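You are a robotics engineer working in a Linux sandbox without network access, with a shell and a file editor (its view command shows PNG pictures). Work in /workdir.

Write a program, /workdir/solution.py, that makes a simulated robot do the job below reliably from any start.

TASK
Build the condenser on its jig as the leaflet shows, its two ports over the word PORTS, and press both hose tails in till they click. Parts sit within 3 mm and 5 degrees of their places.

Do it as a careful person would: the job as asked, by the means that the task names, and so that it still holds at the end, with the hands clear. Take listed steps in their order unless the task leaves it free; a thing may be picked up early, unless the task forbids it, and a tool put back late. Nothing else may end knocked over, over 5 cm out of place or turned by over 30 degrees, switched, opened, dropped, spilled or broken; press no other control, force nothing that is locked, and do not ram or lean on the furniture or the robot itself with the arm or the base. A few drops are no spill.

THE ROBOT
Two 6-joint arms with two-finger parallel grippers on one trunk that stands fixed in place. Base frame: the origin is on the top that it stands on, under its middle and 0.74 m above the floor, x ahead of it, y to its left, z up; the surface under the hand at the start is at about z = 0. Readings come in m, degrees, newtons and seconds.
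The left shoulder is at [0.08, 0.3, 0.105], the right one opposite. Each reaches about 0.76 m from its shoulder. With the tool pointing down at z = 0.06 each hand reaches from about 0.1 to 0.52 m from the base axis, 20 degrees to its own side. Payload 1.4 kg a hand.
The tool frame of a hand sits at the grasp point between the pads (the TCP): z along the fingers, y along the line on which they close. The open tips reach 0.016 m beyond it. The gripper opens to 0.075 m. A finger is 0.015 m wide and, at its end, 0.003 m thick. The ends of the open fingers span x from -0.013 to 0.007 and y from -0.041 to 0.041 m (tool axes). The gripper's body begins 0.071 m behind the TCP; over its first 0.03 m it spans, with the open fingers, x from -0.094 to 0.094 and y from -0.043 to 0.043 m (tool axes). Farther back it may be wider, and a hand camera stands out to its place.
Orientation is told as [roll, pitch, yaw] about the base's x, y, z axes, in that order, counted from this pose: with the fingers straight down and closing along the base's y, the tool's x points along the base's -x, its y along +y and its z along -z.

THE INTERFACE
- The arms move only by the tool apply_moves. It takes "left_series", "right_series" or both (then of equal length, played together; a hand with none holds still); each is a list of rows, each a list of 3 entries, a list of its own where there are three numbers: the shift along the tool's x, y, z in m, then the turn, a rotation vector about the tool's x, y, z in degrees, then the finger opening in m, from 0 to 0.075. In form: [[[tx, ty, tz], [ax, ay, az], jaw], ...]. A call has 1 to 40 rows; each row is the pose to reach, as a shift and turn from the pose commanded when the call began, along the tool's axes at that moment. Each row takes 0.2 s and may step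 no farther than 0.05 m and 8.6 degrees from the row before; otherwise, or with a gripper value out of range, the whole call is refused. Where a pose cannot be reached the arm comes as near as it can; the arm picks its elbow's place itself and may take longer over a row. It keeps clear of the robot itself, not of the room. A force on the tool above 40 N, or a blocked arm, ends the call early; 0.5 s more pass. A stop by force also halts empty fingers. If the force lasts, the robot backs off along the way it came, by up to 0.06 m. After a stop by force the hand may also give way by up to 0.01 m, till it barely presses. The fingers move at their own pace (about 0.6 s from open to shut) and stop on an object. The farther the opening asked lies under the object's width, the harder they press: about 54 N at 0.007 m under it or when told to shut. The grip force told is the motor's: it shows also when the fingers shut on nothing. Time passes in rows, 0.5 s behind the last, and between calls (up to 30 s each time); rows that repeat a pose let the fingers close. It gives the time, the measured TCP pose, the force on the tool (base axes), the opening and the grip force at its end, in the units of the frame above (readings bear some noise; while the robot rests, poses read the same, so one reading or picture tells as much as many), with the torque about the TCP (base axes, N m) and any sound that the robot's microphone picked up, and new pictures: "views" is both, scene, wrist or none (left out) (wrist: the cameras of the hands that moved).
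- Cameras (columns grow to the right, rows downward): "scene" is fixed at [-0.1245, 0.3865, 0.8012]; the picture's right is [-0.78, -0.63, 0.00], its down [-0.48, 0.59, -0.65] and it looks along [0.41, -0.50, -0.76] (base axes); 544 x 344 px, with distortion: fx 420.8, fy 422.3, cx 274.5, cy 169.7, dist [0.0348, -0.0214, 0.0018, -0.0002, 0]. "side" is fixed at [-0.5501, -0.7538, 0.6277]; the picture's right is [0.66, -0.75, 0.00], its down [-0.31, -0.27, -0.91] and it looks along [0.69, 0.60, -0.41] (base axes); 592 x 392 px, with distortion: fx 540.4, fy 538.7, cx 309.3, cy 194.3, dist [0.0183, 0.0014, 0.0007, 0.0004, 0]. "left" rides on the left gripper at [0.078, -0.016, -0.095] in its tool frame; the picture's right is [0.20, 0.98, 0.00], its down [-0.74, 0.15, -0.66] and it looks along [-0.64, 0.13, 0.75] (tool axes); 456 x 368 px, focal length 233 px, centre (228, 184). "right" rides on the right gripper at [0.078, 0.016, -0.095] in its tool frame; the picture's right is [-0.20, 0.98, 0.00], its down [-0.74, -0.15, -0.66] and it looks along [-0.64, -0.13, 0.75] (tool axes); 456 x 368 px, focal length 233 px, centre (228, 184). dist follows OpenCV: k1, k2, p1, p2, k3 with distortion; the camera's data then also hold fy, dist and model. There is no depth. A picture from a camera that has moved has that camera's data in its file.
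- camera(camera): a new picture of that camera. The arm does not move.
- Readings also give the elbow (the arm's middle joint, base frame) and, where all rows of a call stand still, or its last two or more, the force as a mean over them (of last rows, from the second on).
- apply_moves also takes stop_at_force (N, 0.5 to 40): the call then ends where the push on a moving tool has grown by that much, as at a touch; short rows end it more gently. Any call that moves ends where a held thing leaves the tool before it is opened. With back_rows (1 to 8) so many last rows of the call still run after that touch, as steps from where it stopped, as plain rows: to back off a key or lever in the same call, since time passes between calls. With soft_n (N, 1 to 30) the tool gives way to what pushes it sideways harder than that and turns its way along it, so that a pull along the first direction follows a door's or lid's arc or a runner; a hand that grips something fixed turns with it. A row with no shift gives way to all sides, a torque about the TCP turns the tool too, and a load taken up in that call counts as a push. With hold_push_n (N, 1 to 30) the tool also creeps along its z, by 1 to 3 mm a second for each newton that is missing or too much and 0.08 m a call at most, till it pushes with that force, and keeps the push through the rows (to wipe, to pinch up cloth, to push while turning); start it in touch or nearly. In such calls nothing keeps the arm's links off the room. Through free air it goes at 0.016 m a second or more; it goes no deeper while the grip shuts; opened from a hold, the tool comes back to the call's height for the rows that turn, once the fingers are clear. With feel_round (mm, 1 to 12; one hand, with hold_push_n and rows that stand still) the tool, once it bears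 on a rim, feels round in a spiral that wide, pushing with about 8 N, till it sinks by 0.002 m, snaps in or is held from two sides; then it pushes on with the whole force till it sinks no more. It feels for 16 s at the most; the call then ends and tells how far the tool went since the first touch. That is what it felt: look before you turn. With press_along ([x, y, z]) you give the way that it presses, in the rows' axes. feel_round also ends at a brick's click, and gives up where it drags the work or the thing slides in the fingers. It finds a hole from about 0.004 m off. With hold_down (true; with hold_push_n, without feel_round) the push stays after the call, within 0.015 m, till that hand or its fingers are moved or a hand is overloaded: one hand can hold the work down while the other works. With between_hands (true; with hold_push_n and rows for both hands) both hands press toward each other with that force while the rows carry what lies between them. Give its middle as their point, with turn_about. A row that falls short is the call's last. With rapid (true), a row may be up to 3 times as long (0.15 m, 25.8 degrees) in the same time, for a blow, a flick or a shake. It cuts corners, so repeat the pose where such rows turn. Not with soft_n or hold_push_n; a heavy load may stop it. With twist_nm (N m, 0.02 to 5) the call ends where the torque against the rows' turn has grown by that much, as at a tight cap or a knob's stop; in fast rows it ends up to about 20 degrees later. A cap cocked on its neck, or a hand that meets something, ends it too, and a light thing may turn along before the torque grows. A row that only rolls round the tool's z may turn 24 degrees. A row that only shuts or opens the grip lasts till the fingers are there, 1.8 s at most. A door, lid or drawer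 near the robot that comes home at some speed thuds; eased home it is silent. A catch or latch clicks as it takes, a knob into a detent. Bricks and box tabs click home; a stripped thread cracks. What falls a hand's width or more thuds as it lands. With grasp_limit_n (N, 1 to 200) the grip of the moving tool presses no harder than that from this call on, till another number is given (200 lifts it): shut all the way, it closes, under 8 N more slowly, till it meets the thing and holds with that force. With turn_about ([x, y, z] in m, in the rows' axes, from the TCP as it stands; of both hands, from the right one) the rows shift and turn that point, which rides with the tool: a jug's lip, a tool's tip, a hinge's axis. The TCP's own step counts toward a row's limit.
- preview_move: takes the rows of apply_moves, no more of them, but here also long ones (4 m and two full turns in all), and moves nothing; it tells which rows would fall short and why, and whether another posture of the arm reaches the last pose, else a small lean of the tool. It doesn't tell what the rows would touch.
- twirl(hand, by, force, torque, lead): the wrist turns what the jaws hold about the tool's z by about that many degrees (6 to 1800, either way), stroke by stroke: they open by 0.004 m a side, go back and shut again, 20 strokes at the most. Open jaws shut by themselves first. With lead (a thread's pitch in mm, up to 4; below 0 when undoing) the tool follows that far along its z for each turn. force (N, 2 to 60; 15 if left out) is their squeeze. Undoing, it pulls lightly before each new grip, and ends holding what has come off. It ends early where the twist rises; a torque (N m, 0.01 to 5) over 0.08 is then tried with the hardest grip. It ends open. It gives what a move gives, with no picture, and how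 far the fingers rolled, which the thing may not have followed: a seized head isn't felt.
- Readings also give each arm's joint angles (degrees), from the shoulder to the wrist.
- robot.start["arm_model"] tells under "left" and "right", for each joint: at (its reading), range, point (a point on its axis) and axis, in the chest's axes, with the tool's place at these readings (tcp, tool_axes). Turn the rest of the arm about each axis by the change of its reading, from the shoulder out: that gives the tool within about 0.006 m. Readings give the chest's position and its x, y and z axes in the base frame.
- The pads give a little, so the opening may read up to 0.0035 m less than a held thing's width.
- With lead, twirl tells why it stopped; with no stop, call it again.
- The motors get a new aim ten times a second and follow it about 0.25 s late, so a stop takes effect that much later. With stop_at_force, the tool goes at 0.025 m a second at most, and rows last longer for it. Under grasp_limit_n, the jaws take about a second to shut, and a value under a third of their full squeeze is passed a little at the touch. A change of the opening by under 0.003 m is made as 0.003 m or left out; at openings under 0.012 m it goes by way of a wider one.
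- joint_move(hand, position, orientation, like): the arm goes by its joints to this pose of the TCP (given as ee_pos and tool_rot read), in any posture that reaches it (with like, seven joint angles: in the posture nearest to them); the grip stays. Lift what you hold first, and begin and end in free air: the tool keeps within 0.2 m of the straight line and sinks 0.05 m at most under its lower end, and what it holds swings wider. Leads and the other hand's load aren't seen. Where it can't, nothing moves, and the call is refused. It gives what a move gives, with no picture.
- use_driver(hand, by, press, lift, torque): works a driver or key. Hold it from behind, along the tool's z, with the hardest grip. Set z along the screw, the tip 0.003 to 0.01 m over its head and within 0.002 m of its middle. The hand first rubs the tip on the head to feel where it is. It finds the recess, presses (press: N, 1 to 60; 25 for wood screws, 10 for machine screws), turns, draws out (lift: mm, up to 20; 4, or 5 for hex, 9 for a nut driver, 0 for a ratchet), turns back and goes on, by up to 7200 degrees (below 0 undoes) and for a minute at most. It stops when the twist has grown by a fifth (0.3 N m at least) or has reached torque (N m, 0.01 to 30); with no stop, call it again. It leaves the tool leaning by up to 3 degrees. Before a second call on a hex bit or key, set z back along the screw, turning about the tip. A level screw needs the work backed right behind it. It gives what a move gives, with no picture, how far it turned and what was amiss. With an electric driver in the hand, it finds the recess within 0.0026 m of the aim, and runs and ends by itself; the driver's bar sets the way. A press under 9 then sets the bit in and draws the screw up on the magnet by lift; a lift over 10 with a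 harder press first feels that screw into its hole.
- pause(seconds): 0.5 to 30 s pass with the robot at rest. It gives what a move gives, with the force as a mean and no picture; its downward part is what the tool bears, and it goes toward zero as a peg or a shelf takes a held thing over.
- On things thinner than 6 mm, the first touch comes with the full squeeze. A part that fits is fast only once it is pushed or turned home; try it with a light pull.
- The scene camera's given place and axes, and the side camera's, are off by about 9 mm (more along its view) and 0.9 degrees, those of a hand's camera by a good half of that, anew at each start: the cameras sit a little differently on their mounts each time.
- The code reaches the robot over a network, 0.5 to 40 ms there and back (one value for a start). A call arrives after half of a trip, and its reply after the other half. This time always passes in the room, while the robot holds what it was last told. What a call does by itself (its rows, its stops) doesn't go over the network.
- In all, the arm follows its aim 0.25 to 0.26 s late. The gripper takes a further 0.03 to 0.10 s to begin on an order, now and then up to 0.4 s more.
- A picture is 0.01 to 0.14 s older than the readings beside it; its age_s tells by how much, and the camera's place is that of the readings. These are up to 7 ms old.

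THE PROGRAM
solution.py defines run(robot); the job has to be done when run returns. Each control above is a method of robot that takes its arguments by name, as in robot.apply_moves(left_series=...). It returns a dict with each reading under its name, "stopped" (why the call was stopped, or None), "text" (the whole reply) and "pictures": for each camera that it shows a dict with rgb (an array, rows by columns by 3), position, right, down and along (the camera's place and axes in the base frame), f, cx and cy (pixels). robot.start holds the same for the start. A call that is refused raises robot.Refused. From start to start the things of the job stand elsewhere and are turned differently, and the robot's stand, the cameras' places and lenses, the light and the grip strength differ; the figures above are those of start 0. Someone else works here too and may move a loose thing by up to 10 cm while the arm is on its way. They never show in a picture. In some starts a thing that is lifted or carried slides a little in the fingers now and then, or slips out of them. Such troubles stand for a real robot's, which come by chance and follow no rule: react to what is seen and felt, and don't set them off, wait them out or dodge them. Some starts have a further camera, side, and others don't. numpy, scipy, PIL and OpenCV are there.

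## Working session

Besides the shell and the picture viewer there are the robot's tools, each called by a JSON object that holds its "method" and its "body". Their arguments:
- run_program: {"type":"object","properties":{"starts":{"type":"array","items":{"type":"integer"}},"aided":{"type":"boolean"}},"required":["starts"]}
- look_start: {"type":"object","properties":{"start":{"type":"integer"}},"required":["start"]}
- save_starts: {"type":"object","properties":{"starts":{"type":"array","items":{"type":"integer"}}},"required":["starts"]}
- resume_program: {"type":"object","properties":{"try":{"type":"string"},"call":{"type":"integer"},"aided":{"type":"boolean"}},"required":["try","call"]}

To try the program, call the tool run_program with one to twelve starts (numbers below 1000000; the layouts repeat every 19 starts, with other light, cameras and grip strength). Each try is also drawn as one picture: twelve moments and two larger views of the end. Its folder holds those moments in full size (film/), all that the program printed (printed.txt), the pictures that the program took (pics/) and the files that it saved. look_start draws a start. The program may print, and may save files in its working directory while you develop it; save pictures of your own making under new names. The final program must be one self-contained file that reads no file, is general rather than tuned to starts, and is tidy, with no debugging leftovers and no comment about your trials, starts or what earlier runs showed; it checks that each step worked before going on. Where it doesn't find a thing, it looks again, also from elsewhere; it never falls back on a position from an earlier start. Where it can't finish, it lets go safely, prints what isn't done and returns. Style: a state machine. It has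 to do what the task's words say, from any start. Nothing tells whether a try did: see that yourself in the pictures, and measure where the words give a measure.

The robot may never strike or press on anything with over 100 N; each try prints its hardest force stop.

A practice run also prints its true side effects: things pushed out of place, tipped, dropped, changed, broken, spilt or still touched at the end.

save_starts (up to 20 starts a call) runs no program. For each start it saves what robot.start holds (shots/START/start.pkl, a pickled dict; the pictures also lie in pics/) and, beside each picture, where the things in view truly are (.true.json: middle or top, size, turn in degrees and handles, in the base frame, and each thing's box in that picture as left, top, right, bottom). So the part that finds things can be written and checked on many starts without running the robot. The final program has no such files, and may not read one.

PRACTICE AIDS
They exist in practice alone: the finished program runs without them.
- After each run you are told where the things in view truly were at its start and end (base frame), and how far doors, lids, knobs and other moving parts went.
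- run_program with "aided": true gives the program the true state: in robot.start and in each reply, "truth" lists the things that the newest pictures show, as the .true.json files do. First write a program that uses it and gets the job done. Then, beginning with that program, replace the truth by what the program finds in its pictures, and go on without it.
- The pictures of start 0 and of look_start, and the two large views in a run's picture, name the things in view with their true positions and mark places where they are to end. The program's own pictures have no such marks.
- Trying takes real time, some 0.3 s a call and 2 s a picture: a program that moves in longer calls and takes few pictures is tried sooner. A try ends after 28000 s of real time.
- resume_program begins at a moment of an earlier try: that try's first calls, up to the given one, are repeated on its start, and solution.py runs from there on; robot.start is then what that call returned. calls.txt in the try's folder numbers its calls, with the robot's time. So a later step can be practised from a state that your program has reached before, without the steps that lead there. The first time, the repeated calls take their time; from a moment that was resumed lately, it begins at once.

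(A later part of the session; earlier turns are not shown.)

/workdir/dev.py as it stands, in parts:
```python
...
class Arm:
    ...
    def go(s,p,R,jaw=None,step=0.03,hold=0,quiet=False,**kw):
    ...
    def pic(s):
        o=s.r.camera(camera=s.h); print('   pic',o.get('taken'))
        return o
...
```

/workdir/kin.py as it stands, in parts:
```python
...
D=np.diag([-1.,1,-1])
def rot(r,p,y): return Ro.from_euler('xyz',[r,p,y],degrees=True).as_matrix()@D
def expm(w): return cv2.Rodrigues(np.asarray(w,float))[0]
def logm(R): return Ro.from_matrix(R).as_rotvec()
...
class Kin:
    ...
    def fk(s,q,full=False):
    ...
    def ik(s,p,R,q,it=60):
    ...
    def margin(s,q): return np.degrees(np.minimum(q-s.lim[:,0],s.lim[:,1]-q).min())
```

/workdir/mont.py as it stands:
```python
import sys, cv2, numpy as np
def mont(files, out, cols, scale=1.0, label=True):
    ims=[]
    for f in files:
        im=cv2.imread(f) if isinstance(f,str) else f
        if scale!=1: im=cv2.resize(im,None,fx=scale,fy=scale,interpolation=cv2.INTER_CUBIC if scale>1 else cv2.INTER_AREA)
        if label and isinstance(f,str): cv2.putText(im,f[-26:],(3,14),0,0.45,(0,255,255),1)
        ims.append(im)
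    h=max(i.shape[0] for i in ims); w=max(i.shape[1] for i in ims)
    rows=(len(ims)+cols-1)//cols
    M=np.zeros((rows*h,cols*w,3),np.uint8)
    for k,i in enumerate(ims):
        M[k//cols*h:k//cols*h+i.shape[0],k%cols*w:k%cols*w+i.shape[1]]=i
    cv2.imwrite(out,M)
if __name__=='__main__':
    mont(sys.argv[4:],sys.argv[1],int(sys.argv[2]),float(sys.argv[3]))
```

```bash
cd /workdir; P=runs/004_start0/pics; grep -E "^(right|left) t|UNRE" runs/004_start0/printed.txt; ls $P | grep png; python3 - <<'EOF'
import glob,cv2
from mont import mont
fs=sorted(glob.glob('/workdir/runs/004_start0/pics/*_right.png'))[1:]
mont([cv2.rotate(cv2.imread(f),cv2.ROTATE_180)[100:] for f in fs[:6]],'v/a.png',2,2)
mont(fs[6:]+sorted(glob.glob('/workdir/runs/004_start0/pics/*_left.png'))[1:2],'v/b.png',4,1)
EOF
```

```text
right t 1.6 err [-0.2 -0.2 -1.5] dq [-0.16  0.43 -0.28  0.44 -0.23  0.12] F [0.8, 1.1, 0.4] [-0.  0. 85. 65. 90.  0.] 0.0749 None
left t 3.2 err [ 0.  -2.8 -2.5] dq [ 0.35  0.31  0.12  0.07 -0.13  0.48] F [0.2, -0.4, 0.6] [ 0.  0. 85. 65. 90.  0.] 0.0749 None
right t 5.0 err [-1.2  0.1  0.6] dq [-0.05 -1.1   1.7  -1.22 -0.31 -0.07] F [-1.9, -1.6, -1.8] [ 19.  22.  56.  68. 101.  16.] 0.0749 None
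right t 6.4 err [-2.   1.9  1.9] dq [ 0.22 -2.2   3.81 -2.2  -0.23  0.17] F [-1.3, -1.6, -2.6] [ 31.  40.  27.  82. 107.  26.] 0.0749 None
UNREACH right [0.49  0.01  0.235] 1 3 [ 34.004   43.247   22.751   83.7896 108.7108  28.9047]
UNREACH right [0.49  0.1   0.235] 1 6 [ 34.004   43.247   22.751   83.7896 108.7108  28.9047]
right t 8.0 err [ 1.1  1.6 -3.1] dq [ 0.21  0.93 -0.73  0.53  0.29  0.56] F [2.1, -0.2, 1.1] [ 21.  15.  82.  51. 102.  17.] 0.0749 None
right t 9.4 err [-2.5  0.3 -1. ] dq [ 0.07 -1.05  1.85 -1.23 -0.36  0.01] F [-2.2, -1.0, -1.2] [ 32.  23.  70.  56. 107.  27.] 0.0749 None
right t 10.6 err [  2.6   3.3 -10.8] dq [ 0.06  1.13  0.65 -0.65 -0.31  0.06] F [-0.7, -0.6, -0.9] [ 32.  22.  57.  72. 107.  27.] 0.0749 None
right t 12.5 err [2.  0.4 0.3] dq [-0.    0.77 -1.02  0.64  0.31 -0.08] F [1.1, 0.4, 1.1] [40. 13. 92. 71. 94. 40.] 0.0749 None
right t 14.6 err [ 1.1 -2.1  1.8] dq [-0.33 -0.42  0.15  0.09  0.17  0.47] F [-1.7, -0.7, -1.0] [52. 22. 80. 73. 91.  8.] 0.0749 None
right t 16.8 err [ 0.4 -0.3 -0.8] dq [-0.24  0.58 -0.49  0.44 -0.36 -0.59] F [0.7, 0.7, 1.2] [ 53.  -1. 113.  53. 109.  49.] 0.0749 None
right t 18.0 err [ 1.3 -0.7 -1.1] dq [-0.54  0.49 -0.39  0.31 -0.51 -0.27] F [0.7, 0.9, 0.4] [ 64. -10. 126.  41. 129.  56.] 0.0749 None
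right t 19.6 err [-0.4 -0.5 -0.6] dq [-0.02 -0.61  0.68 -0.56  0.02 -0.  ] F [-0.3, -0.9, 0.3] [ 38. -10. 102.  75.  99.  37.] 0.0749 None
right t 20.8 err [ 1.4 -1.8  1.8] dq [-0.43 -0.56 -0.04  0.04  0.25 -0.13] F [0.6, 1.2, -0.1] [ 33.  -9. 118.  70.  90.  34.] 0.0749 None
right t 21.8 err [ 5.2 -1.8  3.6] dq [-0.82 -0.29 -0.78  0.36  0.55 -0.83] F [0.7, 0.0, 3.8] [ 38. -12. 131.  60.  91.  38.] 0.0749 None
right t 23.4 err [-0.2  1.2  1.4] dq [-0.27  0.51 -0.61  0.43 -0.45  0.46] F [0.5, 1.1, 0.8] [ 55. -31. 148.  45.  99.  27.] 0.0749 None
right t 25.0 err [-1.5  0.6 -3.9] dq [-0.27  0.38  0.55 -0.56 -0.96 -0.89] F [0.2, 0.2, -1.7] [ 46. -37. 142.  54. 110.  42.] 0.0749 None
right t 26.1 err [0.  3.6 1.4] dq [ 0.91  0.72 -0.58  0.16  0.24  0.9 ] F [-0.7, 1.5, 1.0] [ 41. -44. 147.  45. 114.  33.] 0.0749 None
right t 27.7 err [-0.6  0.8 -1.6] dq [ 0.71 -0.13  0.43 -0.35  0.47  0.4 ] F [-2.1, 0.0, -1.1] [ 34. -22. 118.  75.  96.  33.] 0.0749 None
right t 29.3 err [-1.2 -6.1 -1.6] dq [-0.31 -1.09  1.4  -0.07  0.44  0.39] F [-0.7, 0.1, -0.4] [ 58.  -3. 109.  74.  90.  29.] 0.0749 None
right t 30.9 err [-1.1  0.7 -1. ] dq [ 0.06  0.42 -0.11  0.05 -0.16  0.76] F [-0.4, 1.7, -0.4] [ 73. -11. 119.  62.  92.  14.] 0.0749 None
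left t 32.8 err [ 2.4 -0.1  0.3] dq [-0.31 -0.12  0.11 -0.71 -0.34 -0.64] F [-0.4, -0.4, 0.6] [ 16. -22. 105.  77.  95.  14.] 0.0749 None
left t 34.8 err [1.1 8.4 2.2] dq [-1.13 -1.17  0.66  0.94  0.26 -0.03] F [-1.3, 0.9, 0.0] [ 60.  -4. 109.  75.  90.  22.] 0.0749 None
left t 35.6 err [13.3 29.2 60.6] dq [-5.34 -7.08 -6.87 13.58  0.15 -4.14] F [0.6, -0.1, 0.7] [ 61.  -3. 109.  73.  90.  22.] 0.0749 None
left t 36.4 err [43.2 -0.8 60.5] dq [-14.03   9.84 -21.54  21.09  -2.45   7.39] F [0.3, 1.0, -0.2] [ 61.  -2. 109.  73.  90.  22.] 0.0749 None
000_left.png
000_right.png
000_scene.png
000_side.png
005_right.png
007_right.png
008_right.png
009_right.png
011_right.png
013_right.png
017_right.png
019_right.png
022_right.png
024_right.png
026_right.png
028_right.png
031_right.png
033_right.png
035_right.png
037_right.png
040_right.png
042_right.png
044_right.png
048_left.png
050_left.png
052_left.png
```

View /workdir/v/a.png

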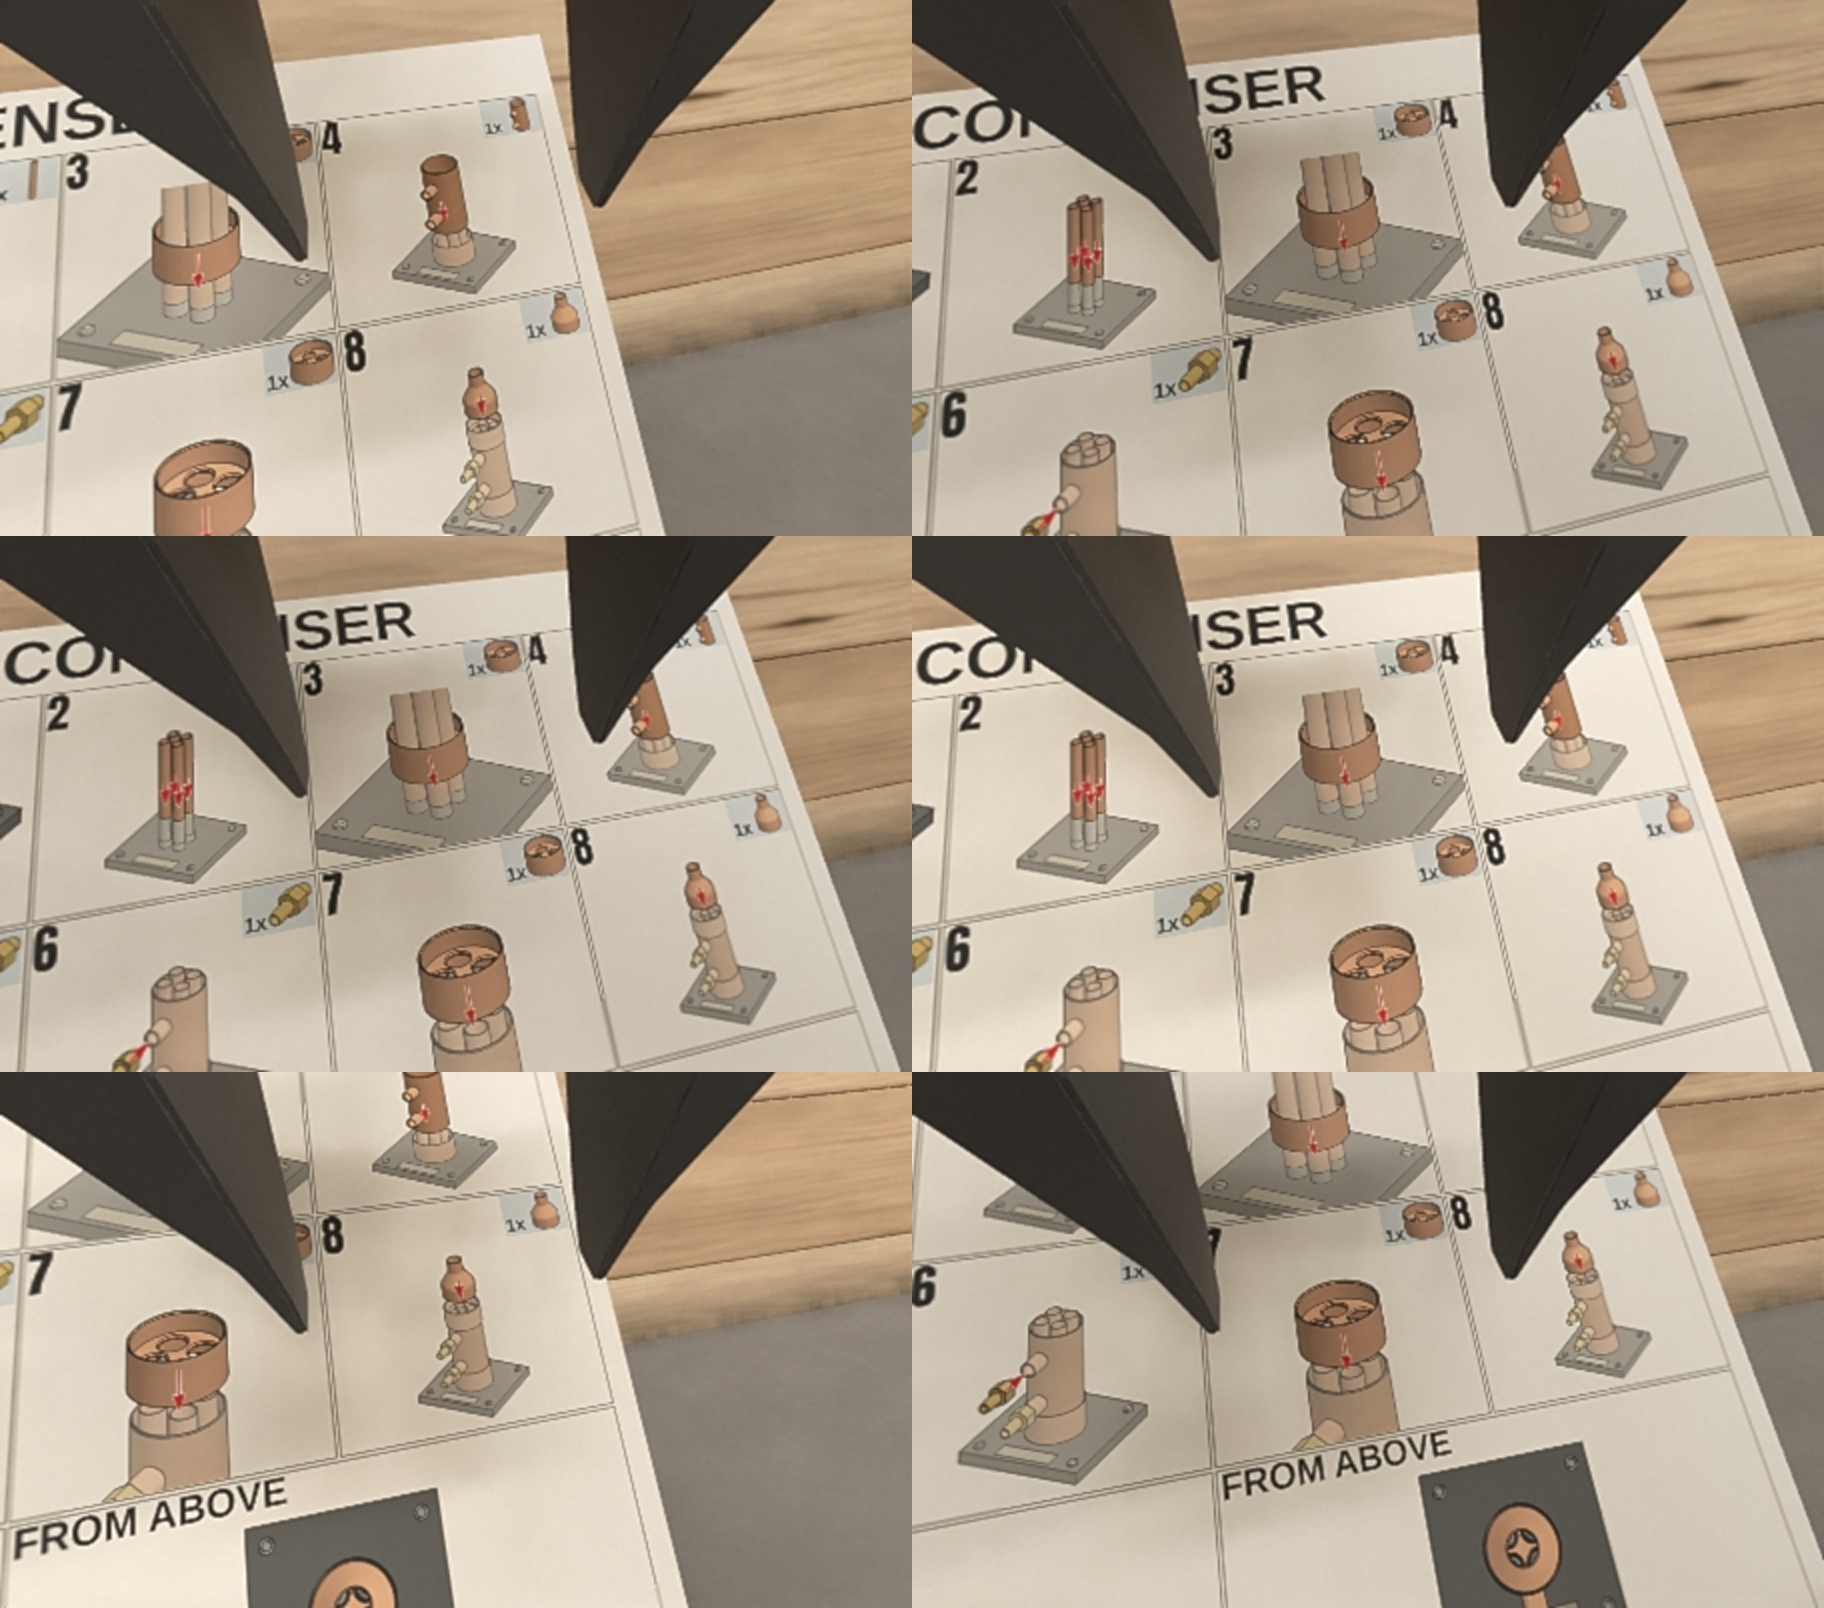

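View /workdir/v/b.png

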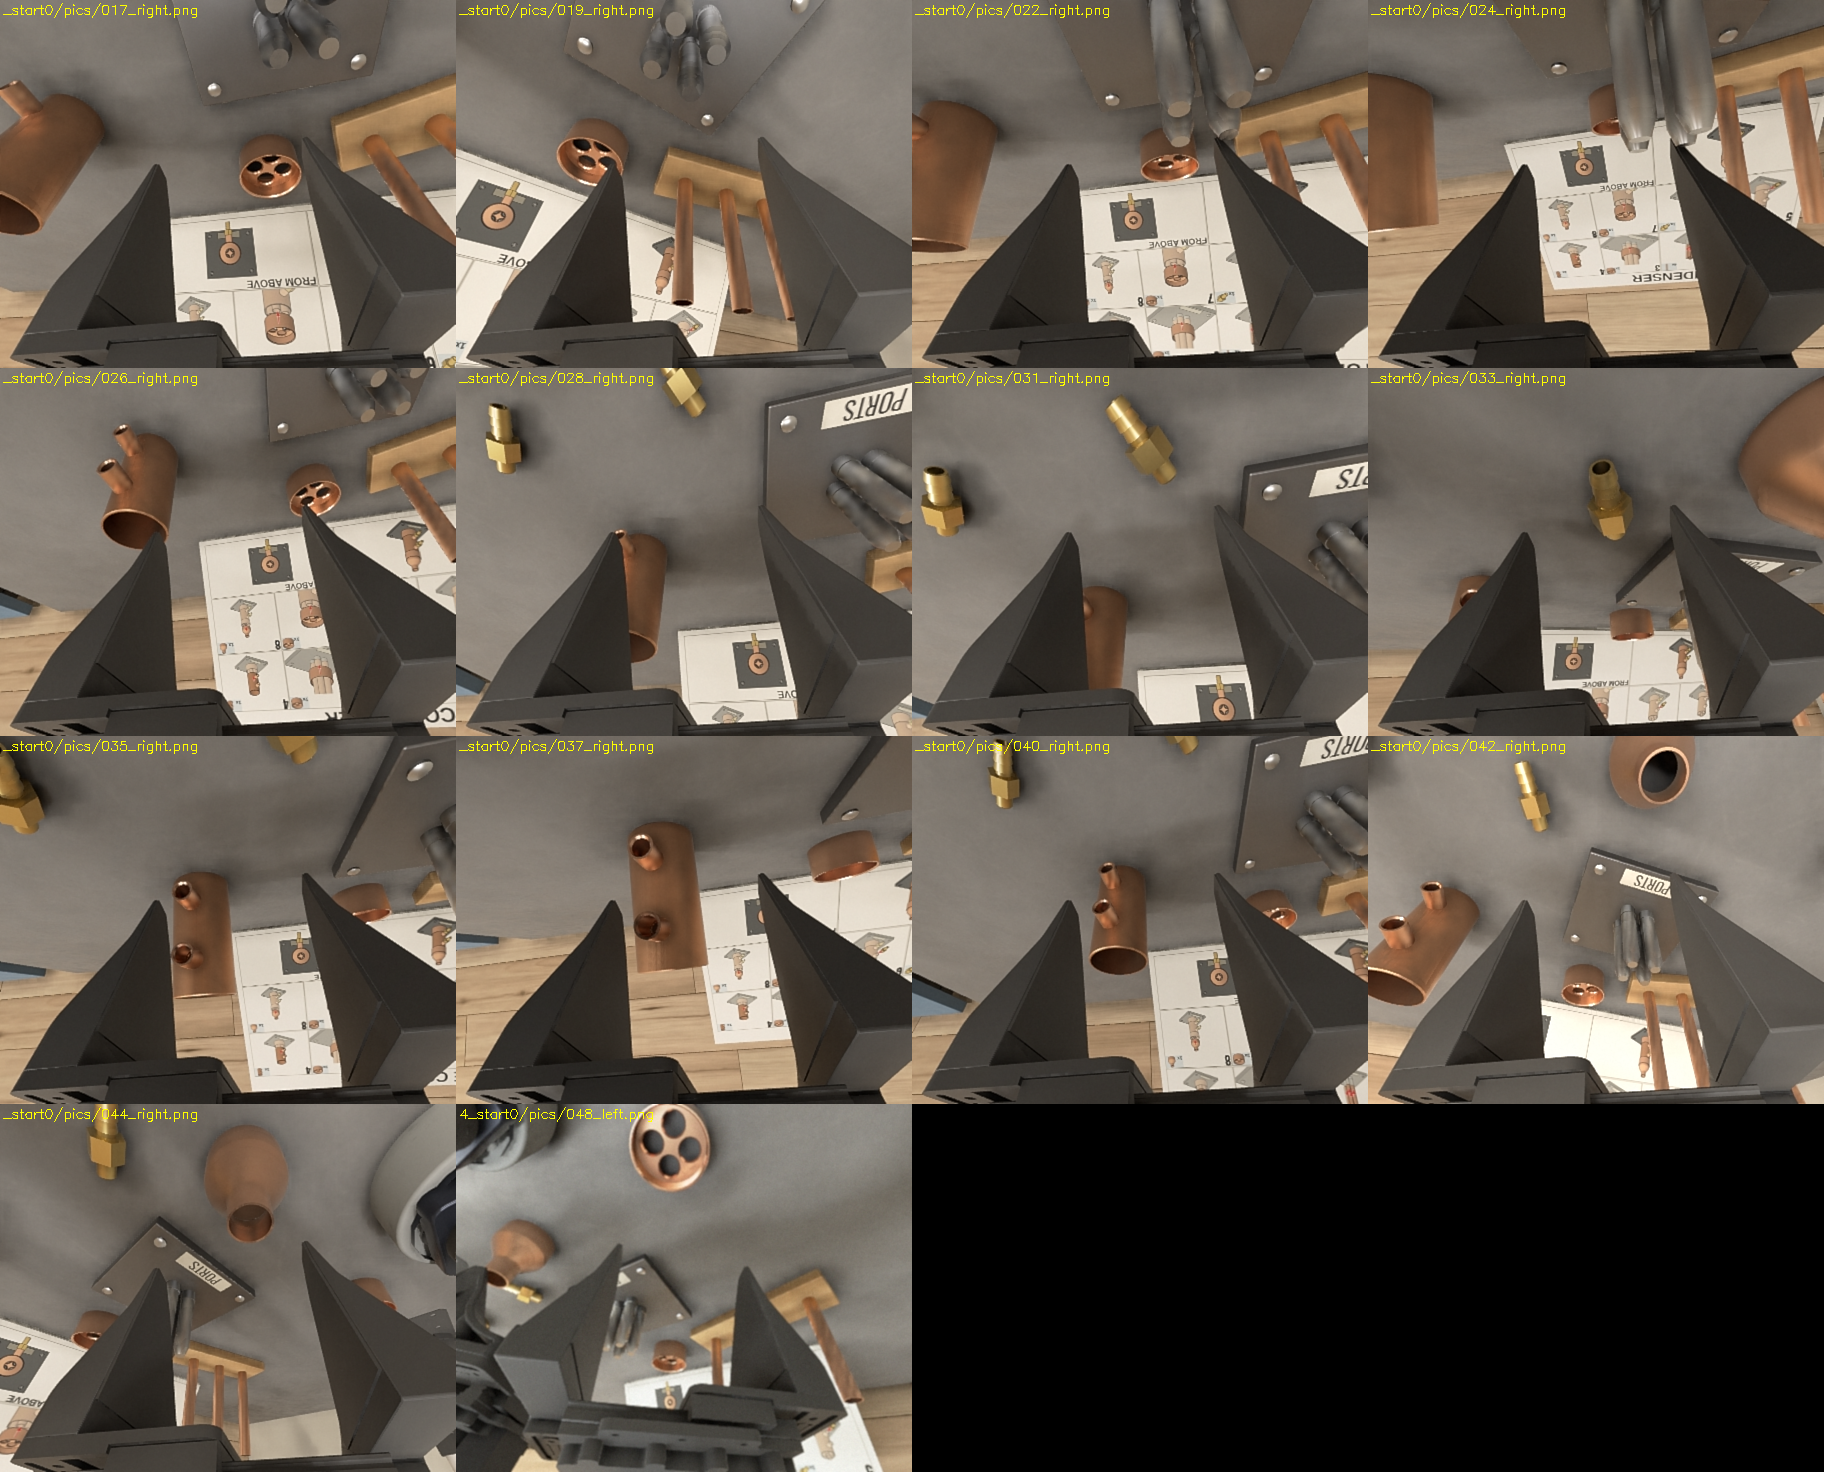

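```bash
cd /workdir; cat >> dev.py <<'EOF'
def aim(az,tilt,roll=0):
    """tool pointing to azimuth az, tilted from straight down; roll about tool z"""
    return Ro.from_euler('ZY',[az,-tilt],degrees=True).as_matrix()@D@expm([0,0,np.radians(roll)])
class Rec:
    def __init__(s,robot): s.items=[]; s.start={k:v for k,v in robot.start.items()}
    def add(s,arm,o,pic=None,tag=''):
        s.items.append(dict(h=arm.h,qc=arm.q.copy(),o={k:v for k,v in o.items() if k!='pictures'},pic=pic,tag=tag))
    def save(s): pickle.dump(dict(start=s.start,items=s.items),open('rec.pkl','wb'))
EOF
cat > solution.py <<'EOF'
import sys; sys.path.insert(0,'/workdir')
from dev import *
def run(robot):
    L=Arm(robot,'left');R=Arm(robot,'right'); rec=Rec(robot)
    rng=np.random.default_rng(0)
    R.go([0.38,-0.3,0.24],rot(0,-30,0))
    L.go([0.38,0.3,0.24],rot(0,-30,0))
    for A,sg in ((R,-1),(L,1)):
        n=0
        while n<36:
            p=np.array([rng.uniform(0.2,0.42),sg*rng.uniform(-0.1,0.36),rng.uniform(0.165,0.3)])
            az=np.degrees(np.arctan2(-0.05-p[1],0.6-p[0]))+rng.uniform(-35,35)
            Rr=aim(az,rng.uniform(0,50),rng.uniform(-80,80))
            q,e=A.K.ik(p,Rr,A.q)
            if e>1e-4 or A.K.margin(q)<3: continue
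            if (p+Rr@[0.078,0,-0.095])[2]<0.185 or min((p+Rr@[0,s*0.1,-0.08])[2] for s in (1,-1))<0.175: continue
            o=A.go(p,Rr,hold=2,quiet=True)
            if o is None: continue
            if 'out of reach' in o['text']: break
            rec.add(A,o,A.r.camera(camera=A.h)['pictures'][A.h],'cal'); n+=1
        A.go([0.36,sg*0.2,0.26],rot(0,-40,0))
        A.go([0.38,sg*0.3,0.24],rot(0,-30,0))
    # small steps
    R.go([0.3,-0.1,0.2],aim(20,40))
    for ax in range(3):
        for d in [1]*8+[-1]*12+[1]*4:
            p=R.p.copy(); p[ax]+=d*0.001
            o=R.go(p,R.R,quiet=True); rec.add(R,o,None,'step')
    # gripper views
    R.go([0.36,-0.2,0.26],aim(40,60))
    L.go([0.36,0.15,0.3],aim(-80,85))
    for az,roll in ((60,0),(60,90),(0,0),(0,90)):
        R.go([0.4,-0.1,0.24],aim(az,80,roll)); o=L.pic(); rec.add(R,R.o,o['pictures']['left'],'view'); rec.add(L,L.o,None,'view')
    rec.save()
EOF
```

```text
(no output)
```

{"method": "run_program", "body": {"starts": [1]}}

```text
start 1: the program ran to its end; ended at 291 s after 233 calls; force stops 0; side effects: none; picture: runs/005_start1/film.png
truly, at the start (base frame, m): vapour tube middle [0.294, 0.161, 0.076], turned -98.0 degrees; vapour tube middle [0.288, 0.114, 0.076], turned -98.0 degrees; vapour tube middle [0.281, 0.066, 0.076], turned -98.0 degrees; vapour tube middle [0.274, 0.019, 0.076], turned -98.0 degrees; drilled collar middle [0.476, 0.252, 0.016], turned -44.0 degrees; drilled collar middle [0.472, 0.142, 0.016], turned -154.0 degrees; water jacket middle [0.446, -0.202, 0.053], turned -90.0 degrees; copper cone middle [0.342, -0.245, 0.033], turned -156.0 degrees; brass hose tail middle [0.245, -0.168, 0.01], turned 29.0 degrees; brass hose tail middle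 [0.17, -0.34, 0.01], turned -21.0 degrees; peg board middle [0.284, 0.09, 0.021], turned -98.0 degrees; leaflet middle [0.642, -0.052, 0.133], turned -86.0 degrees
truly, at the end (base frame, m): vapour tube middle [0.294, 0.161, 0.076], turned -98.0 degrees; vapour tube middle [0.288, 0.114, 0.076], turned -98.0 degrees; vapour tube middle [0.281, 0.066, 0.076], turned -98.0 degrees; vapour tube middle [0.274, 0.019, 0.076], turned -98.0 degrees; drilled collar middle [0.476, 0.252, 0.016], turned -44.0 degrees; drilled collar middle [0.472, 0.142, 0.016], turned -154.0 degrees; water jacket middle [0.446, -0.202, 0.053], turned -90.0 degrees; copper cone middle [0.342, -0.245, 0.033], turned -156.0 degrees; brass hose tail middle [0.245, -0.168, 0.01], turned 29.0 degrees; brass hose tail middle [0.17, -0.34, 0.01], turned -21.0 degrees; leaflet middle [0.642, -0.052, 0.133], turned -86.0 degrees; peg board middle [0.284, 0.09, 0.021], turned -98.0 degrees
right t 1.6 err [-0.4  1.6 -0.5] dq [ 0.12  0.16 -0.14  0.27 -0.24  0.28] F [1.4, 0.5, 0.6] [ 0. -3. 83. 70. 90.  0.] 0.075 None
left t 3.1 err [ 1.1 -2.4 -3.1] dq [ 0.25  0.94 -0.47  0.53 -0.28  0.22] F [0.0, -0.7, -0.4] [ 0. -2. 82. 70. 90.  0.] 0.075 None
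right t 111.4 err [ 0.8 -0.4 -2.7] dq [ 0.2  -0.06  0.75 -0.62  0.52 -0.44] F [0.0, 0.0, -1.4] [ 24. -10.  89.  64. 106.  18.] 0.075 None
right t 112.8 err [ 0.1 -0.3 -0.2] dq [ 0.23 -0.68  0.94 -0.96  0.67  0.46] F [-1.2, 0.9, -1.2] [ 0. -3. 84. 69. 91.  0.] 0.075 None
left t 218.6 err [-4.   1.4 -2.1] dq [-0.28 -0.21  0.2   0.93 -0.48  0.64] F [-0.2, 0.8, -0.9] [ 24. -10.  88.  65. 105.  19.] 0.075 None
left t 219.9 err [ 0.3 -0.7 -1.4] dq [ 0.24 -0.36  0.79 -0.73  0.32  0.38] F [-1.0, 0.4, -0.4] [ 0. -3. 84. 69. 90.  0.] 0.075 None
right t 222.1 err [-3.  -0.7  5.4] dq [ 0.23 -0.56 -0.74  1.04 -0.11  0.18] F [-1.1, -0.8, 0.4] [ 46. -15. 105.  53. 106.  20.] 0.075 None
right t 275.8 err [-2.   0.3 -4.6] dq [ 0.39 -0.06  0.48  0.38  0.72  0.48] F [-0.1, 0.0, -0.6] [  6. -25. 111.  40.  62. -18.] 0.075 None
left t 279.4 err [1.4 2.1 0.3] dq [-0.31 -0.03 -0.31  0.6   0.5  -0.32] F [-0.1, -0.5, 0.4] [ -2. -13. 109.  27.  10. -32.] 0.075 None
right t 281.0 err [ 1.1 -2.3  6.3] dq [-0.2  -0.54 -0.69  0.65  0.57  0.05] F [0.2, 0.1, 1.1] [ 14. -16. 125.  -5.  45. -10.] 0.075 None
   pic 
right t 284.2 err [0.1 0.9 3.7] dq [ 0.22 -0.35 -0.7   0.91  0.37 -0.74] F [-0.4, 0.3, 0.4] [  7.  -7. 128. -14.  38.  76.] 0.075 None
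   pic 
right t 287.6 err [ 0.7 -0.2  4.2] dq [-0.27 -0.25 -0.61  0.55 -0.4   0.54] F [-0.1, -1.0, 1.6] [ 47. -16. 125.  -5. 136.  11.] 0.075 None
   pic 
right t 290.8 err [1.  1.  0.2] dq [ 0.05  0.34 -0.91  1.26  0.09 -0.23] F [1.1, 0.9, 0.3] [ 42. -22. 140. -14. 131.  99.] 0.075 None
   pic
```

```bash
cd /workdir; python3 - <<'EOF'
import pickle,cv2
from mont import mont
from kin import *
d=pickle.load(open('runs/005_start1/rec.pkl','rb'))
it=d['items']
mont([i['pic']['rgb'][...,::-1].copy() for i in it if i['tag']=='cal'][::3],'v/a.png',6,0.6)
mont([cv2.rotate(i['pic']['rgb'][...,::-1].copy(),cv2.ROTATE_180) for i in it if i['tag']=='view' and i['pic']],'v/b.png',2,1.6)
K=Kin(d['start'],'right')
for i in it:
    if i['tag']=='step':
        pc,Rc=K.fk(i['qc']); o=i['o']; pm=np.array(o['right_ee_pos']); q,_=K.ik(pm,rot(*o['right_tool_rot']),i['qc'])
        print(np.round(pc*1000,1),np.round(pm*1000,1),np.round(np.degrees(q-i['qc']),2),o['right_force'])
EOF
```

```text
[ 301. -100.  200.] [ 298.2 -100.   203.5] [ 0.31 -0.52 -0.33  0.61 -0.06  0.24] [0.3, -0.2, 0.4]
[ 302. -100.  200.] [ 298.7 -100.3  202.7] [ 0.37 -0.56 -0.17  0.63  0.04  0.33] [0.0, 0.3, -0.5]
[ 303. -100.  200.] [299.8 -99.3 202.2] [ 0.54 -0.39 -0.19  0.54  0.2   0.56] [-0.9, -0.2, 0.4]
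[ 304. -100.  200.] [299.9 -99.2 201.8] [ 0.71 -0.52 -0.01  0.53  0.3   0.69] [0.1, 0.8, 0.3]
[ 305. -100.  200.] [302.  -99.7 201.1] [ 0.56 -0.4   0.07  0.38  0.4   0.59] [-1.1, 0.4, 0.4]
[ 306. -100.  200.] [302.  -99.7 201.1] [ 0.72 -0.45  0.04  0.6   0.52  0.84] [-0.7, -0.1, -0.3]
[ 307. -100.  200.] [ 303.5 -100.6  200.5] [ 0.58 -0.49  0.21  0.49  0.57  0.66] [-0.1, 0.0, 0.2]
[ 308. -100.  200.] [ 304.9 -101.5  200.6] [ 0.46 -0.62  0.33  0.41  0.62  0.53] [-0.5, -0.3, 0.1]
[ 307. -100.  200.] [ 305.2 -101.7  200.3] [ 0.16 -0.42  0.22  0.33  0.35  0.23] [0.6, -0.5, 0.1]
[ 306. -100.  200.] [ 304.6 -101.2  200.3] [ 0.15 -0.3   0.13  0.27  0.28  0.14] [-0.8, 0.4, -0.5]
[ 305. -100.  200.] [ 304.6 -101.2  200.3] [-0.01 -0.16  0.04  0.19  0.18  0.01] [0.2, 0.0, -0.3]
[ 304. -100.  200.] [ 304.4 -101.   200.3] [-0.11 -0.01 -0.07  0.13  0.12 -0.07] [0.1, 0.4, 0.9]
[ 303. -100.  200.] [ 304.5 -100.7  200.5] [-0.27  0.18 -0.25  0.05 -0.03 -0.28] [0.2, 0.9, 0.4]
[ 302. -100.  200.] [ 304.  -100.2  200.5] [-0.24  0.25 -0.25 -0.1   0.02 -0.29] [0.1, 0.5, 0.6]
[ 301. -100.  200.] [302.8 -99.3 200. ] [-0.21  0.34 -0.24 -0.17 -0.19 -0.26] [0.6, -0.1, 0.4]
[ 300. -100.  200.] [301.3 -99.  199.7] [-0.14  0.27 -0.11 -0.25 -0.24 -0.21] [0.5, 0.7, 0.0]
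[ 299. -100.  200.] [300.9 -98.5 199.7] [-0.2   0.41 -0.21 -0.32 -0.31 -0.18] [0.4, -0.2, 0.3]
[ 298. -100.  200.] [300.4 -98.1 200.2] [-0.25  0.45 -0.3  -0.42 -0.4  -0.26] [1.2, -0.2, 0.2]
[ 297. -100.  200.] [299.6 -98.8 200.2] [-0.37  0.28 -0.12 -0.55 -0.44 -0.39] [0.0, 1.2, 0.4]
[ 296. -100.  200.] [299.2 -98.3 200.3] [-0.37  0.47 -0.28 -0.55 -0.37 -0.31] [1.2, 0.1, 0.6]
[ 297. -100.  200.] [299.2 -98.4 200.2] [-0.21  0.31 -0.15 -0.49 -0.28 -0.18] [1.2, 0.1, 0.2]
[ 298. -100.  200.] [299.2 -98.3 200.2] [-0.03  0.19 -0.07 -0.4  -0.17 -0.02] [0.3, 0.0, 1.0]
[ 299. -100.  200.] [299.5 -98.7 200.2] [ 0.03  0.03  0.04 -0.34 -0.14  0.02] [0.2, -0.1, 1.2]
[ 300. -100.  200.] [300.  -99.2 200.2] [ 0.06 -0.1   0.13 -0.27 -0.06  0.13] [0.1, 0.3, 0.1]
[300. -99. 200.] [299.6 -98.6 200.2] [ 0.03 -0.24  0.24 -0.27 -0.13  0.02] [-1.0, 0.3, -0.3]
[300. -98. 200.] [299.3 -98.1 200.2] [ 0.   -0.36  0.33 -0.25 -0.15 -0.  ] [0.2, 0.0, 0.3]
[300. -97. 200.] [299.8 -97.7 199.1] [-0.2  -0.26  0.42 -0.28 -0.31 -0.19] [-0.7, -0.8, -0.6]
[300. -96. 200.] [299.1 -96.9 198.9] [-0.11 -0.4   0.57 -0.27 -0.26 -0.12] [-0.3, -1.8, -0.9]
[300. -95. 200.] [299.1 -96.8 198.7] [-0.31 -0.49  0.65 -0.23 -0.47 -0.34] [-0.6, -0.8, -1.4]
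[300. -94. 200.] [299.1 -95.4 198.4] [-0.19 -0.4   0.64 -0.25 -0.3  -0.22] [-0.6, -0.9, -1.3]
[300. -93. 200.] [299.1 -95.4 198.4] [-0.34 -0.57  0.77 -0.25 -0.4  -0.35] [-0.3, -1.0, -0.7]
[300. -92. 200.] [299.  -93.9 198.3] [-0.25 -0.5   0.75 -0.27 -0.34 -0.27] [-0.2, -0.5, -0.2]
[300. -93. 200.] [299.3 -94.1 198.3] [-0.17 -0.33  0.61 -0.29 -0.29 -0.21] [0.0, -0.4, -0.3]
[300. -94. 200.] [299.3 -94.1 198.4] [-0.01 -0.16  0.46 -0.26 -0.2  -0.08] [-0.8, 0.2, -0.8]
[300. -95. 200.] [299.9 -94.7 198.3] [ 0.    0.02  0.34 -0.27 -0.07  0.1 ] [0.1, 0.1, -0.6]
[300. -96. 200.] [300.  -94.9 198.3] [ 0.11  0.16  0.22 -0.28 -0.    0.2 ] [-0.1, 1.2, 0.5]
[300. -97. 200.] [300.2 -95.2 198.3] [ 0.25  0.34  0.08 -0.24  0.18  0.32] [0.1, 0.4, -0.1]
[300. -98. 200.] [300.3 -96.3 199.5] [ 0.24  0.21 -0.01 -0.24  0.21  0.33] [0.2, 0.8, -0.3]
[300. -99. 200.] [300.9 -97.1 199.8] [ 0.18  0.34 -0.17 -0.22  0.17  0.28] [0.0, 0.5, -0.1]
[ 300. -100.  200.] [300.8 -97.2 200.1] [ 0.4   0.42 -0.26 -0.23  0.4   0.51] [1.2, 0.4, 0.7]
[ 300. -101.  200.] [301.3 -98.6 201.5] [ 0.33  0.35 -0.44 -0.17  0.49  0.49] [0.3, 0.4, 0.4]
[ 300. -102.  200.] [301.  -99.6 200.7] [ 0.39  0.37 -0.32 -0.19  0.52  0.49] [1.4, 0.6, -0.2]
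[ 300. -103.  200.] [ 301.4 -100.1  200.6] [ 0.41  0.5  -0.39 -0.24  0.53  0.51] [0.3, 0.8, 0.5]
[ 300. -104.  200.] [ 301.4 -101.6  200.7] [ 0.38  0.36 -0.27 -0.31  0.61  0.54] [-0.5, 1.4, 0.1]
[ 300. -103.  200.] [ 301.4 -101.6  200.7] [ 0.22  0.2  -0.15 -0.31  0.51  0.4 ] [0.6, 0.5, -0.2]
[ 300. -102.  200.] [ 301.1 -101.3  200.7] [ 0.12  0.03 -0.01 -0.31  0.39  0.24] [-0.7, 0.3, 0.1]
[ 300. -101.  200.] [ 300.7 -101.1  200.7] [ 0.03 -0.17  0.14 -0.31  0.28  0.08] [0.5, 0.3, 0.3]
[ 300. -100.  200.] [ 300.5 -100.9  200.7] [-0.07 -0.33  0.26 -0.29  0.22  0.  ] [0.2, -0.9, -0.8]
[ 300. -100.  201.] [ 300.5 -100.9  200.8] [-0.09 -0.29  0.4  -0.37  0.17  0.01] [0.0, -0.3, -0.9]
[ 300. -100.  202.] [ 300.5 -100.9  200.8] [-0.07 -0.42  0.77 -0.71  0.22  0.  ] [-1.0, -0.7, -0.5]
[ 300. -100.  203.] [ 300.  -101.   200.9] [ 0.01 -0.45  0.95 -0.73  0.26  0.02] [-0.1, -1.0, -1.4]
[ 300. -100.  204.] [ 299.9 -100.8  202.9] [ 0.06 -0.38  0.67 -0.5   0.29  0.06] [-0.4, -0.6, -0.8]
[ 300. -100.  205.] [ 300.  -100.6  203.5] [ 0.07 -0.36  0.74 -0.6   0.3   0.07] [0.1, 0.2, -0.7]
[ 300. -100.  206.] [ 299.4 -101.3  204.3] [ 0.07 -0.46  0.81 -0.46  0.3   0.02] [-0.2, -0.7, -0.8]
[ 300. -100.  207.] [ 299.4 -101.   205.5] [ 0.08 -0.42  0.74 -0.44  0.27  0.11] [-0.5, -0.8, -0.7]
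[ 300. -100.  208.] [ 299.6 -101.2  206.2] [ 0.04 -0.53  0.94 -0.64  0.28  0.05] [-0.7, -1.1, -1.1]
[ 300. -100.  207.] [ 299.6 -101.2  206.2] [ 0.04 -0.48  0.67 -0.42  0.28  0.05] [-0.6, -0.9, -0.5]
[ 300. -100.  206.] [ 299.9 -101.4  206.2] [-0.01 -0.4   0.37 -0.19  0.31  0.08] [-0.4, -0.3, -0.5]
[ 300. -100.  205.] [ 300.  -101.4  206.2] [-0.03 -0.33  0.09  0.02  0.3   0.07] [0.1, -0.8, 0.0]
[ 300. -100.  204.] [ 300.3 -101.8  206.3] [-0.12 -0.28 -0.2   0.27  0.31  0.08] [0.5, -0.6, 0.2]
[ 300. -100.  203.] [ 300.  -101.5  206.3] [-0.05 -0.24 -0.46  0.48  0.29  0.05] [0.1, -0.4, 0.2]
[ 300. -100.  202.] [ 299.6 -101.3  205. ] [-0.   -0.22 -0.45  0.54  0.22  0.04] [0.1, -0.3, 1.3]
[ 300. -100.  201.] [ 299.4 -100.9  203.6] [ 0.1  -0.1  -0.5   0.6   0.28  0.08] [-0.4, -0.6, 0.6]
[ 300. -100.  200.] [ 299.7 -101.4  202.6] [-0.   -0.13 -0.48  0.61  0.28  0.07] [0.9, -0.3, 0.7]
[ 300. -100.  199.] [ 300.2 -101.   201.9] [ 0.01 -0.06 -0.55  0.51  0.32  0.05] [0.3, 0.2, 1.3]
[ 300. -100.  198.] [ 300.7 -101.1  200.3] [-0.09  0.06 -0.55  0.49  0.29  0.08] [0.9, 0.2, 1.0]
[ 300. -100.  197.] [ 300.3 -100.6  199.4] [ 0.03  0.07 -0.58  0.51  0.3   0.1 ] [0.9, 0.6, 1.0]
[ 300. -100.  196.] [ 300.9 -100.8  198.9] [-0.08  0.16 -0.76  0.6   0.3   0.09] [0.3, 0.2, 1.3]
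[ 300. -100.  197.] [ 300.6 -100.5  198.8] [-0.01  0.1  -0.46  0.36  0.28  0.07] [-0.2, 0.7, 0.8]
[ 300. -100.  198.] [ 300.4 -100.4  198.8] [ 0.04  0.04 -0.19  0.15  0.31  0.11] [-0.3, 0.2, 0.4]
[ 300. -100.  199.] [ 300.7 -100.7  198.8] [-0.05 -0.01  0.08 -0.09  0.25  0.03] [-0.1, -0.4, -0.8]
[ 300. -100.  200.] [ 300.5 -100.5  198.9] [ 0.01 -0.04  0.32 -0.27  0.29  0.09] [-0.1, 0.0, 0.4]
```

View /workdir/v/b.png

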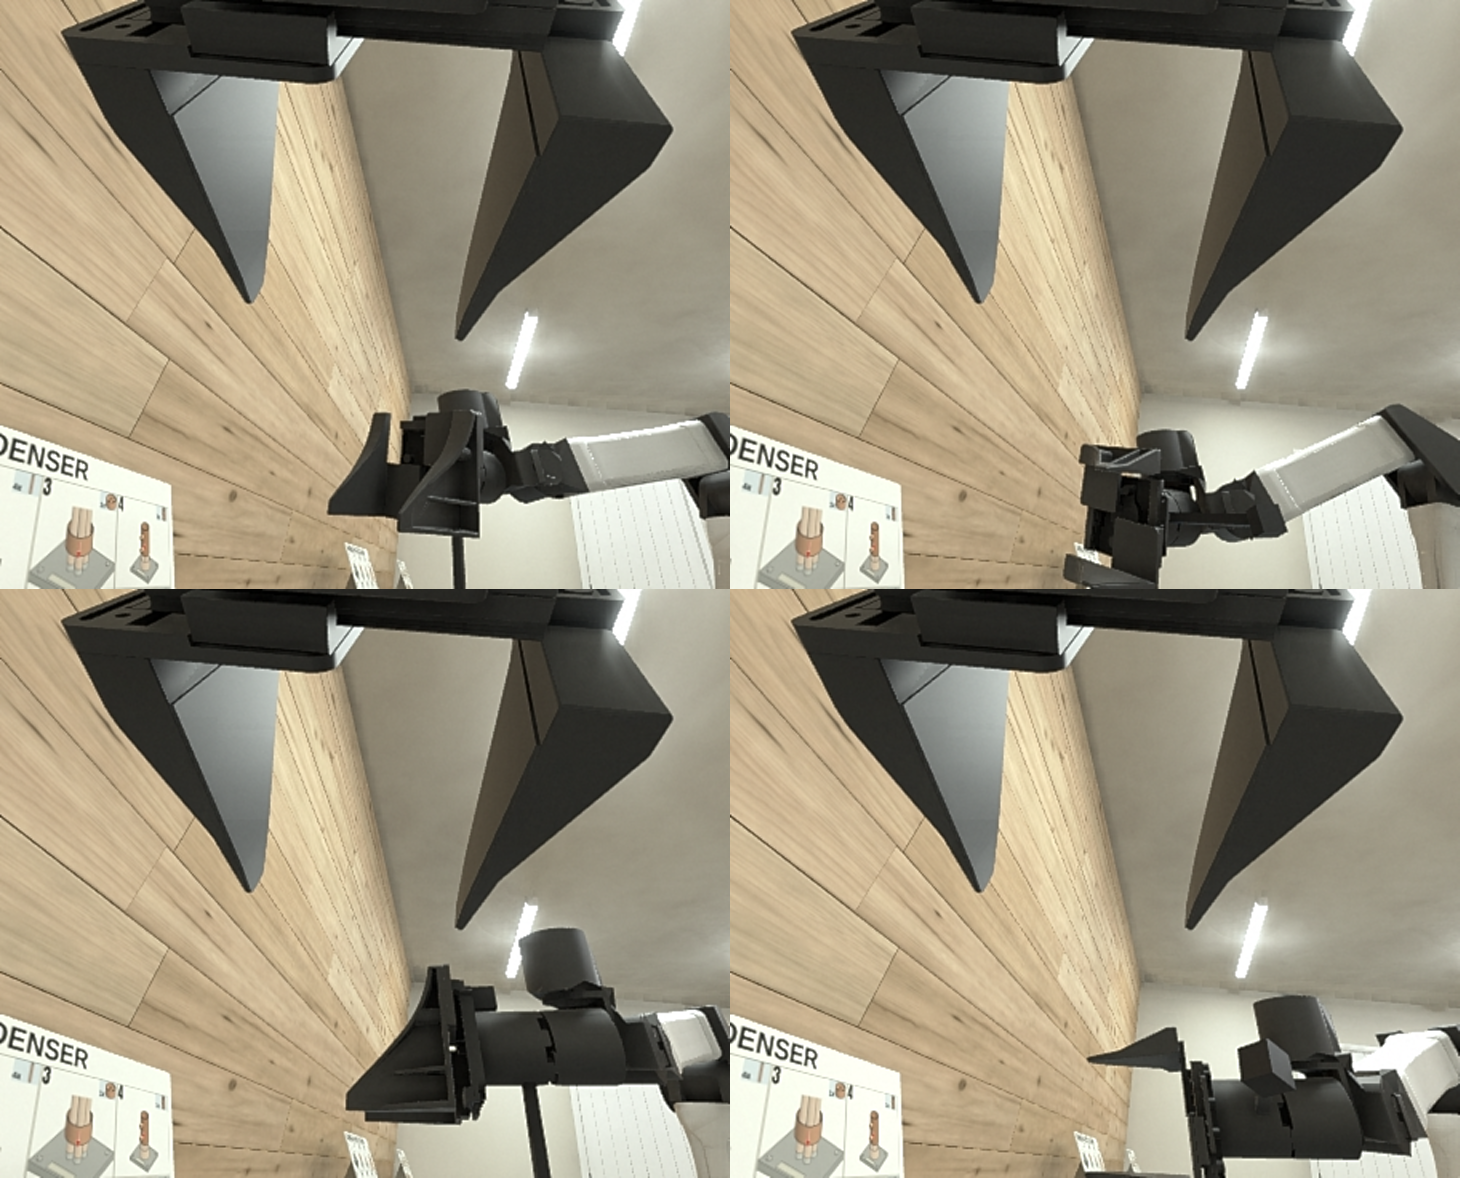

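```bash
cd /workdir; cat > sfm.py <<'EOF'
import pickle,cv2,sys,time
from kin import *
from scipy.optimize import least_squares
from scipy.sparse import lil_matrix
d=pickle.load(open(sys.argv[1],'rb'))
it=[i for i in d['items'] if i['tag']=='cal']
K={h:Kin(d['start'],h) for h in ('left','right')}
F=232.6
def campose(p): 
    u,_,v=np.linalg.svd(np.c_[p['right'],p['down'],p['along']]); return np.array(p['position']),u@v
for h in K:
    rel=[]
    for i in it:
        if i['h']!=h: continue
        c,Rc=campose(i['pic']); o=i['o']; R=rot(*o[h+'_tool_rot']); p=np.array(o[h+'_ee_pos'])
        q=np.radians(np.array(o[h+'_joint angles'])[J]); pf,Rf=K[h].fk(q)
        rel.append(np.r_[R.T@(c-p)*1000,np.degrees(logm(R.T@Rc)),(pf-p)*1000,np.degrees(logm(Rf@R.T)),Rf.T@(c-pf)*1000])
    rel=np.array(rel); print(h,rel.mean(0),'\n',rel.std(0))
# finger mask by variance
mask={}
for h in K:
    st=np.array([cv2.cvtColor(i['pic']['rgb'],cv2.COLOR_RGB2GRAY) for i in it if i['h']==h]).astype(float)
    st/=st.mean((1,2),keepdims=True)
    m=(np.percentile(st,70,axis=0)<0.75).astype(np.uint8)
    m=cv2.dilate(cv2.morphologyEx(m,cv2.MORPH_CLOSE,np.ones((25,25),np.uint8)),np.ones((11,11),np.uint8))
    mask[h]=(1-m)*255
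cv2.imwrite('v/m.png',np.c_[mask['left'],mask['right']])
sift=cv2.SIFT_create(contrastThreshold=0.015,enable_precise_upscale=True)
fe=[]
for i in it:
    g=cv2.cvtColor(i['pic']['rgb'],cv2.COLOR_RGB2GRAY)
    k,de=sift.detectAndCompute(g,mask[i['h']])
    de=np.sqrt(de/de.sum(1,keepdims=True))
    fe.append((np.array([a.pt for a in k]),de))
print([len(f[0]) for f in fe])
bf=cv2.BFMatcher()
pairs=[]
Km=np.array([[F,0,227.5],[0,F,183.5],[0,0,1]])
for a in range(len(it)):
    for b in range(a):
        m=bf.knnMatch(fe[a][1],fe[b][1],k=2)
        m=np.array([(x.queryIdx,x.trainIdx) for x,y in m if x.distance<0.75*y.distance])
        if len(m)<15: continue
        E,inl=cv2.findEssentialMat(fe[a][0][m[:,0]],fe[b][0][m[:,1]],Km,cv2.USAC_MAGSAC,0.999,1.0)
        if inl is None or inl.sum()<15: continue
        pairs.append((a,b,m[inl.ravel()>0]))
print(len(pairs),sum(len(p[2]) for p in pairs))
pickle.dump((fe,pairs),open(sys.argv[1]+'.m','wb'))
EOF
time python3 sfm.py runs/005_start1/rec.pkl
```

```text
left [ 78.0684 -15.8702 -93.9558 -34.3313 -27.9297  74.8128   0.0747   0.0978  -0.0909  -0.0003   0.0035   0.0101  78.0985 -15.9814 -94.0425] 
 [0.244  0.2891 0.18   0.074  0.0403 0.0326 0.1888 0.219  0.2532 0.0472 0.0502 0.0494 0.2354 0.2571 0.1806]
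right [ 77.5     15.999  -95.463  -29.523  -36.2525  96.9257  -0.0992  -0.0556  -0.0507  -0.0083  -0.011    0.0011  77.427   15.9884 -95.4651] 
 [0.25   0.3636 0.1801 0.0579 0.0612 0.0327 0.2128 0.208  0.2356 0.0476 0.0622 0.0471 0.278  0.4272 0.2532]
[491, 500, 368, 527, 376, 225, 268, 433, 263, 499, 459, 460, 306, 351, 375, 423, 392, 346, 487, 384, 373, 440, 498, 397, 393, 349, 429, 497, 307, 378, 564, 355, 397, 513, 338, 408, 582, 515, 374, 443, 448, 406, 318, 520, 409, 523, 546, 510, 532, 388, 464, 628, 441, 487, 504, 317, 509, 455, 509, 612, 421, 403, 630, 387, 450, 340, 255, 353, 410, 685, 642, 422]
2096 78822
real	0m30.997s
user	0m40.071s
sys	0m1.491s
```

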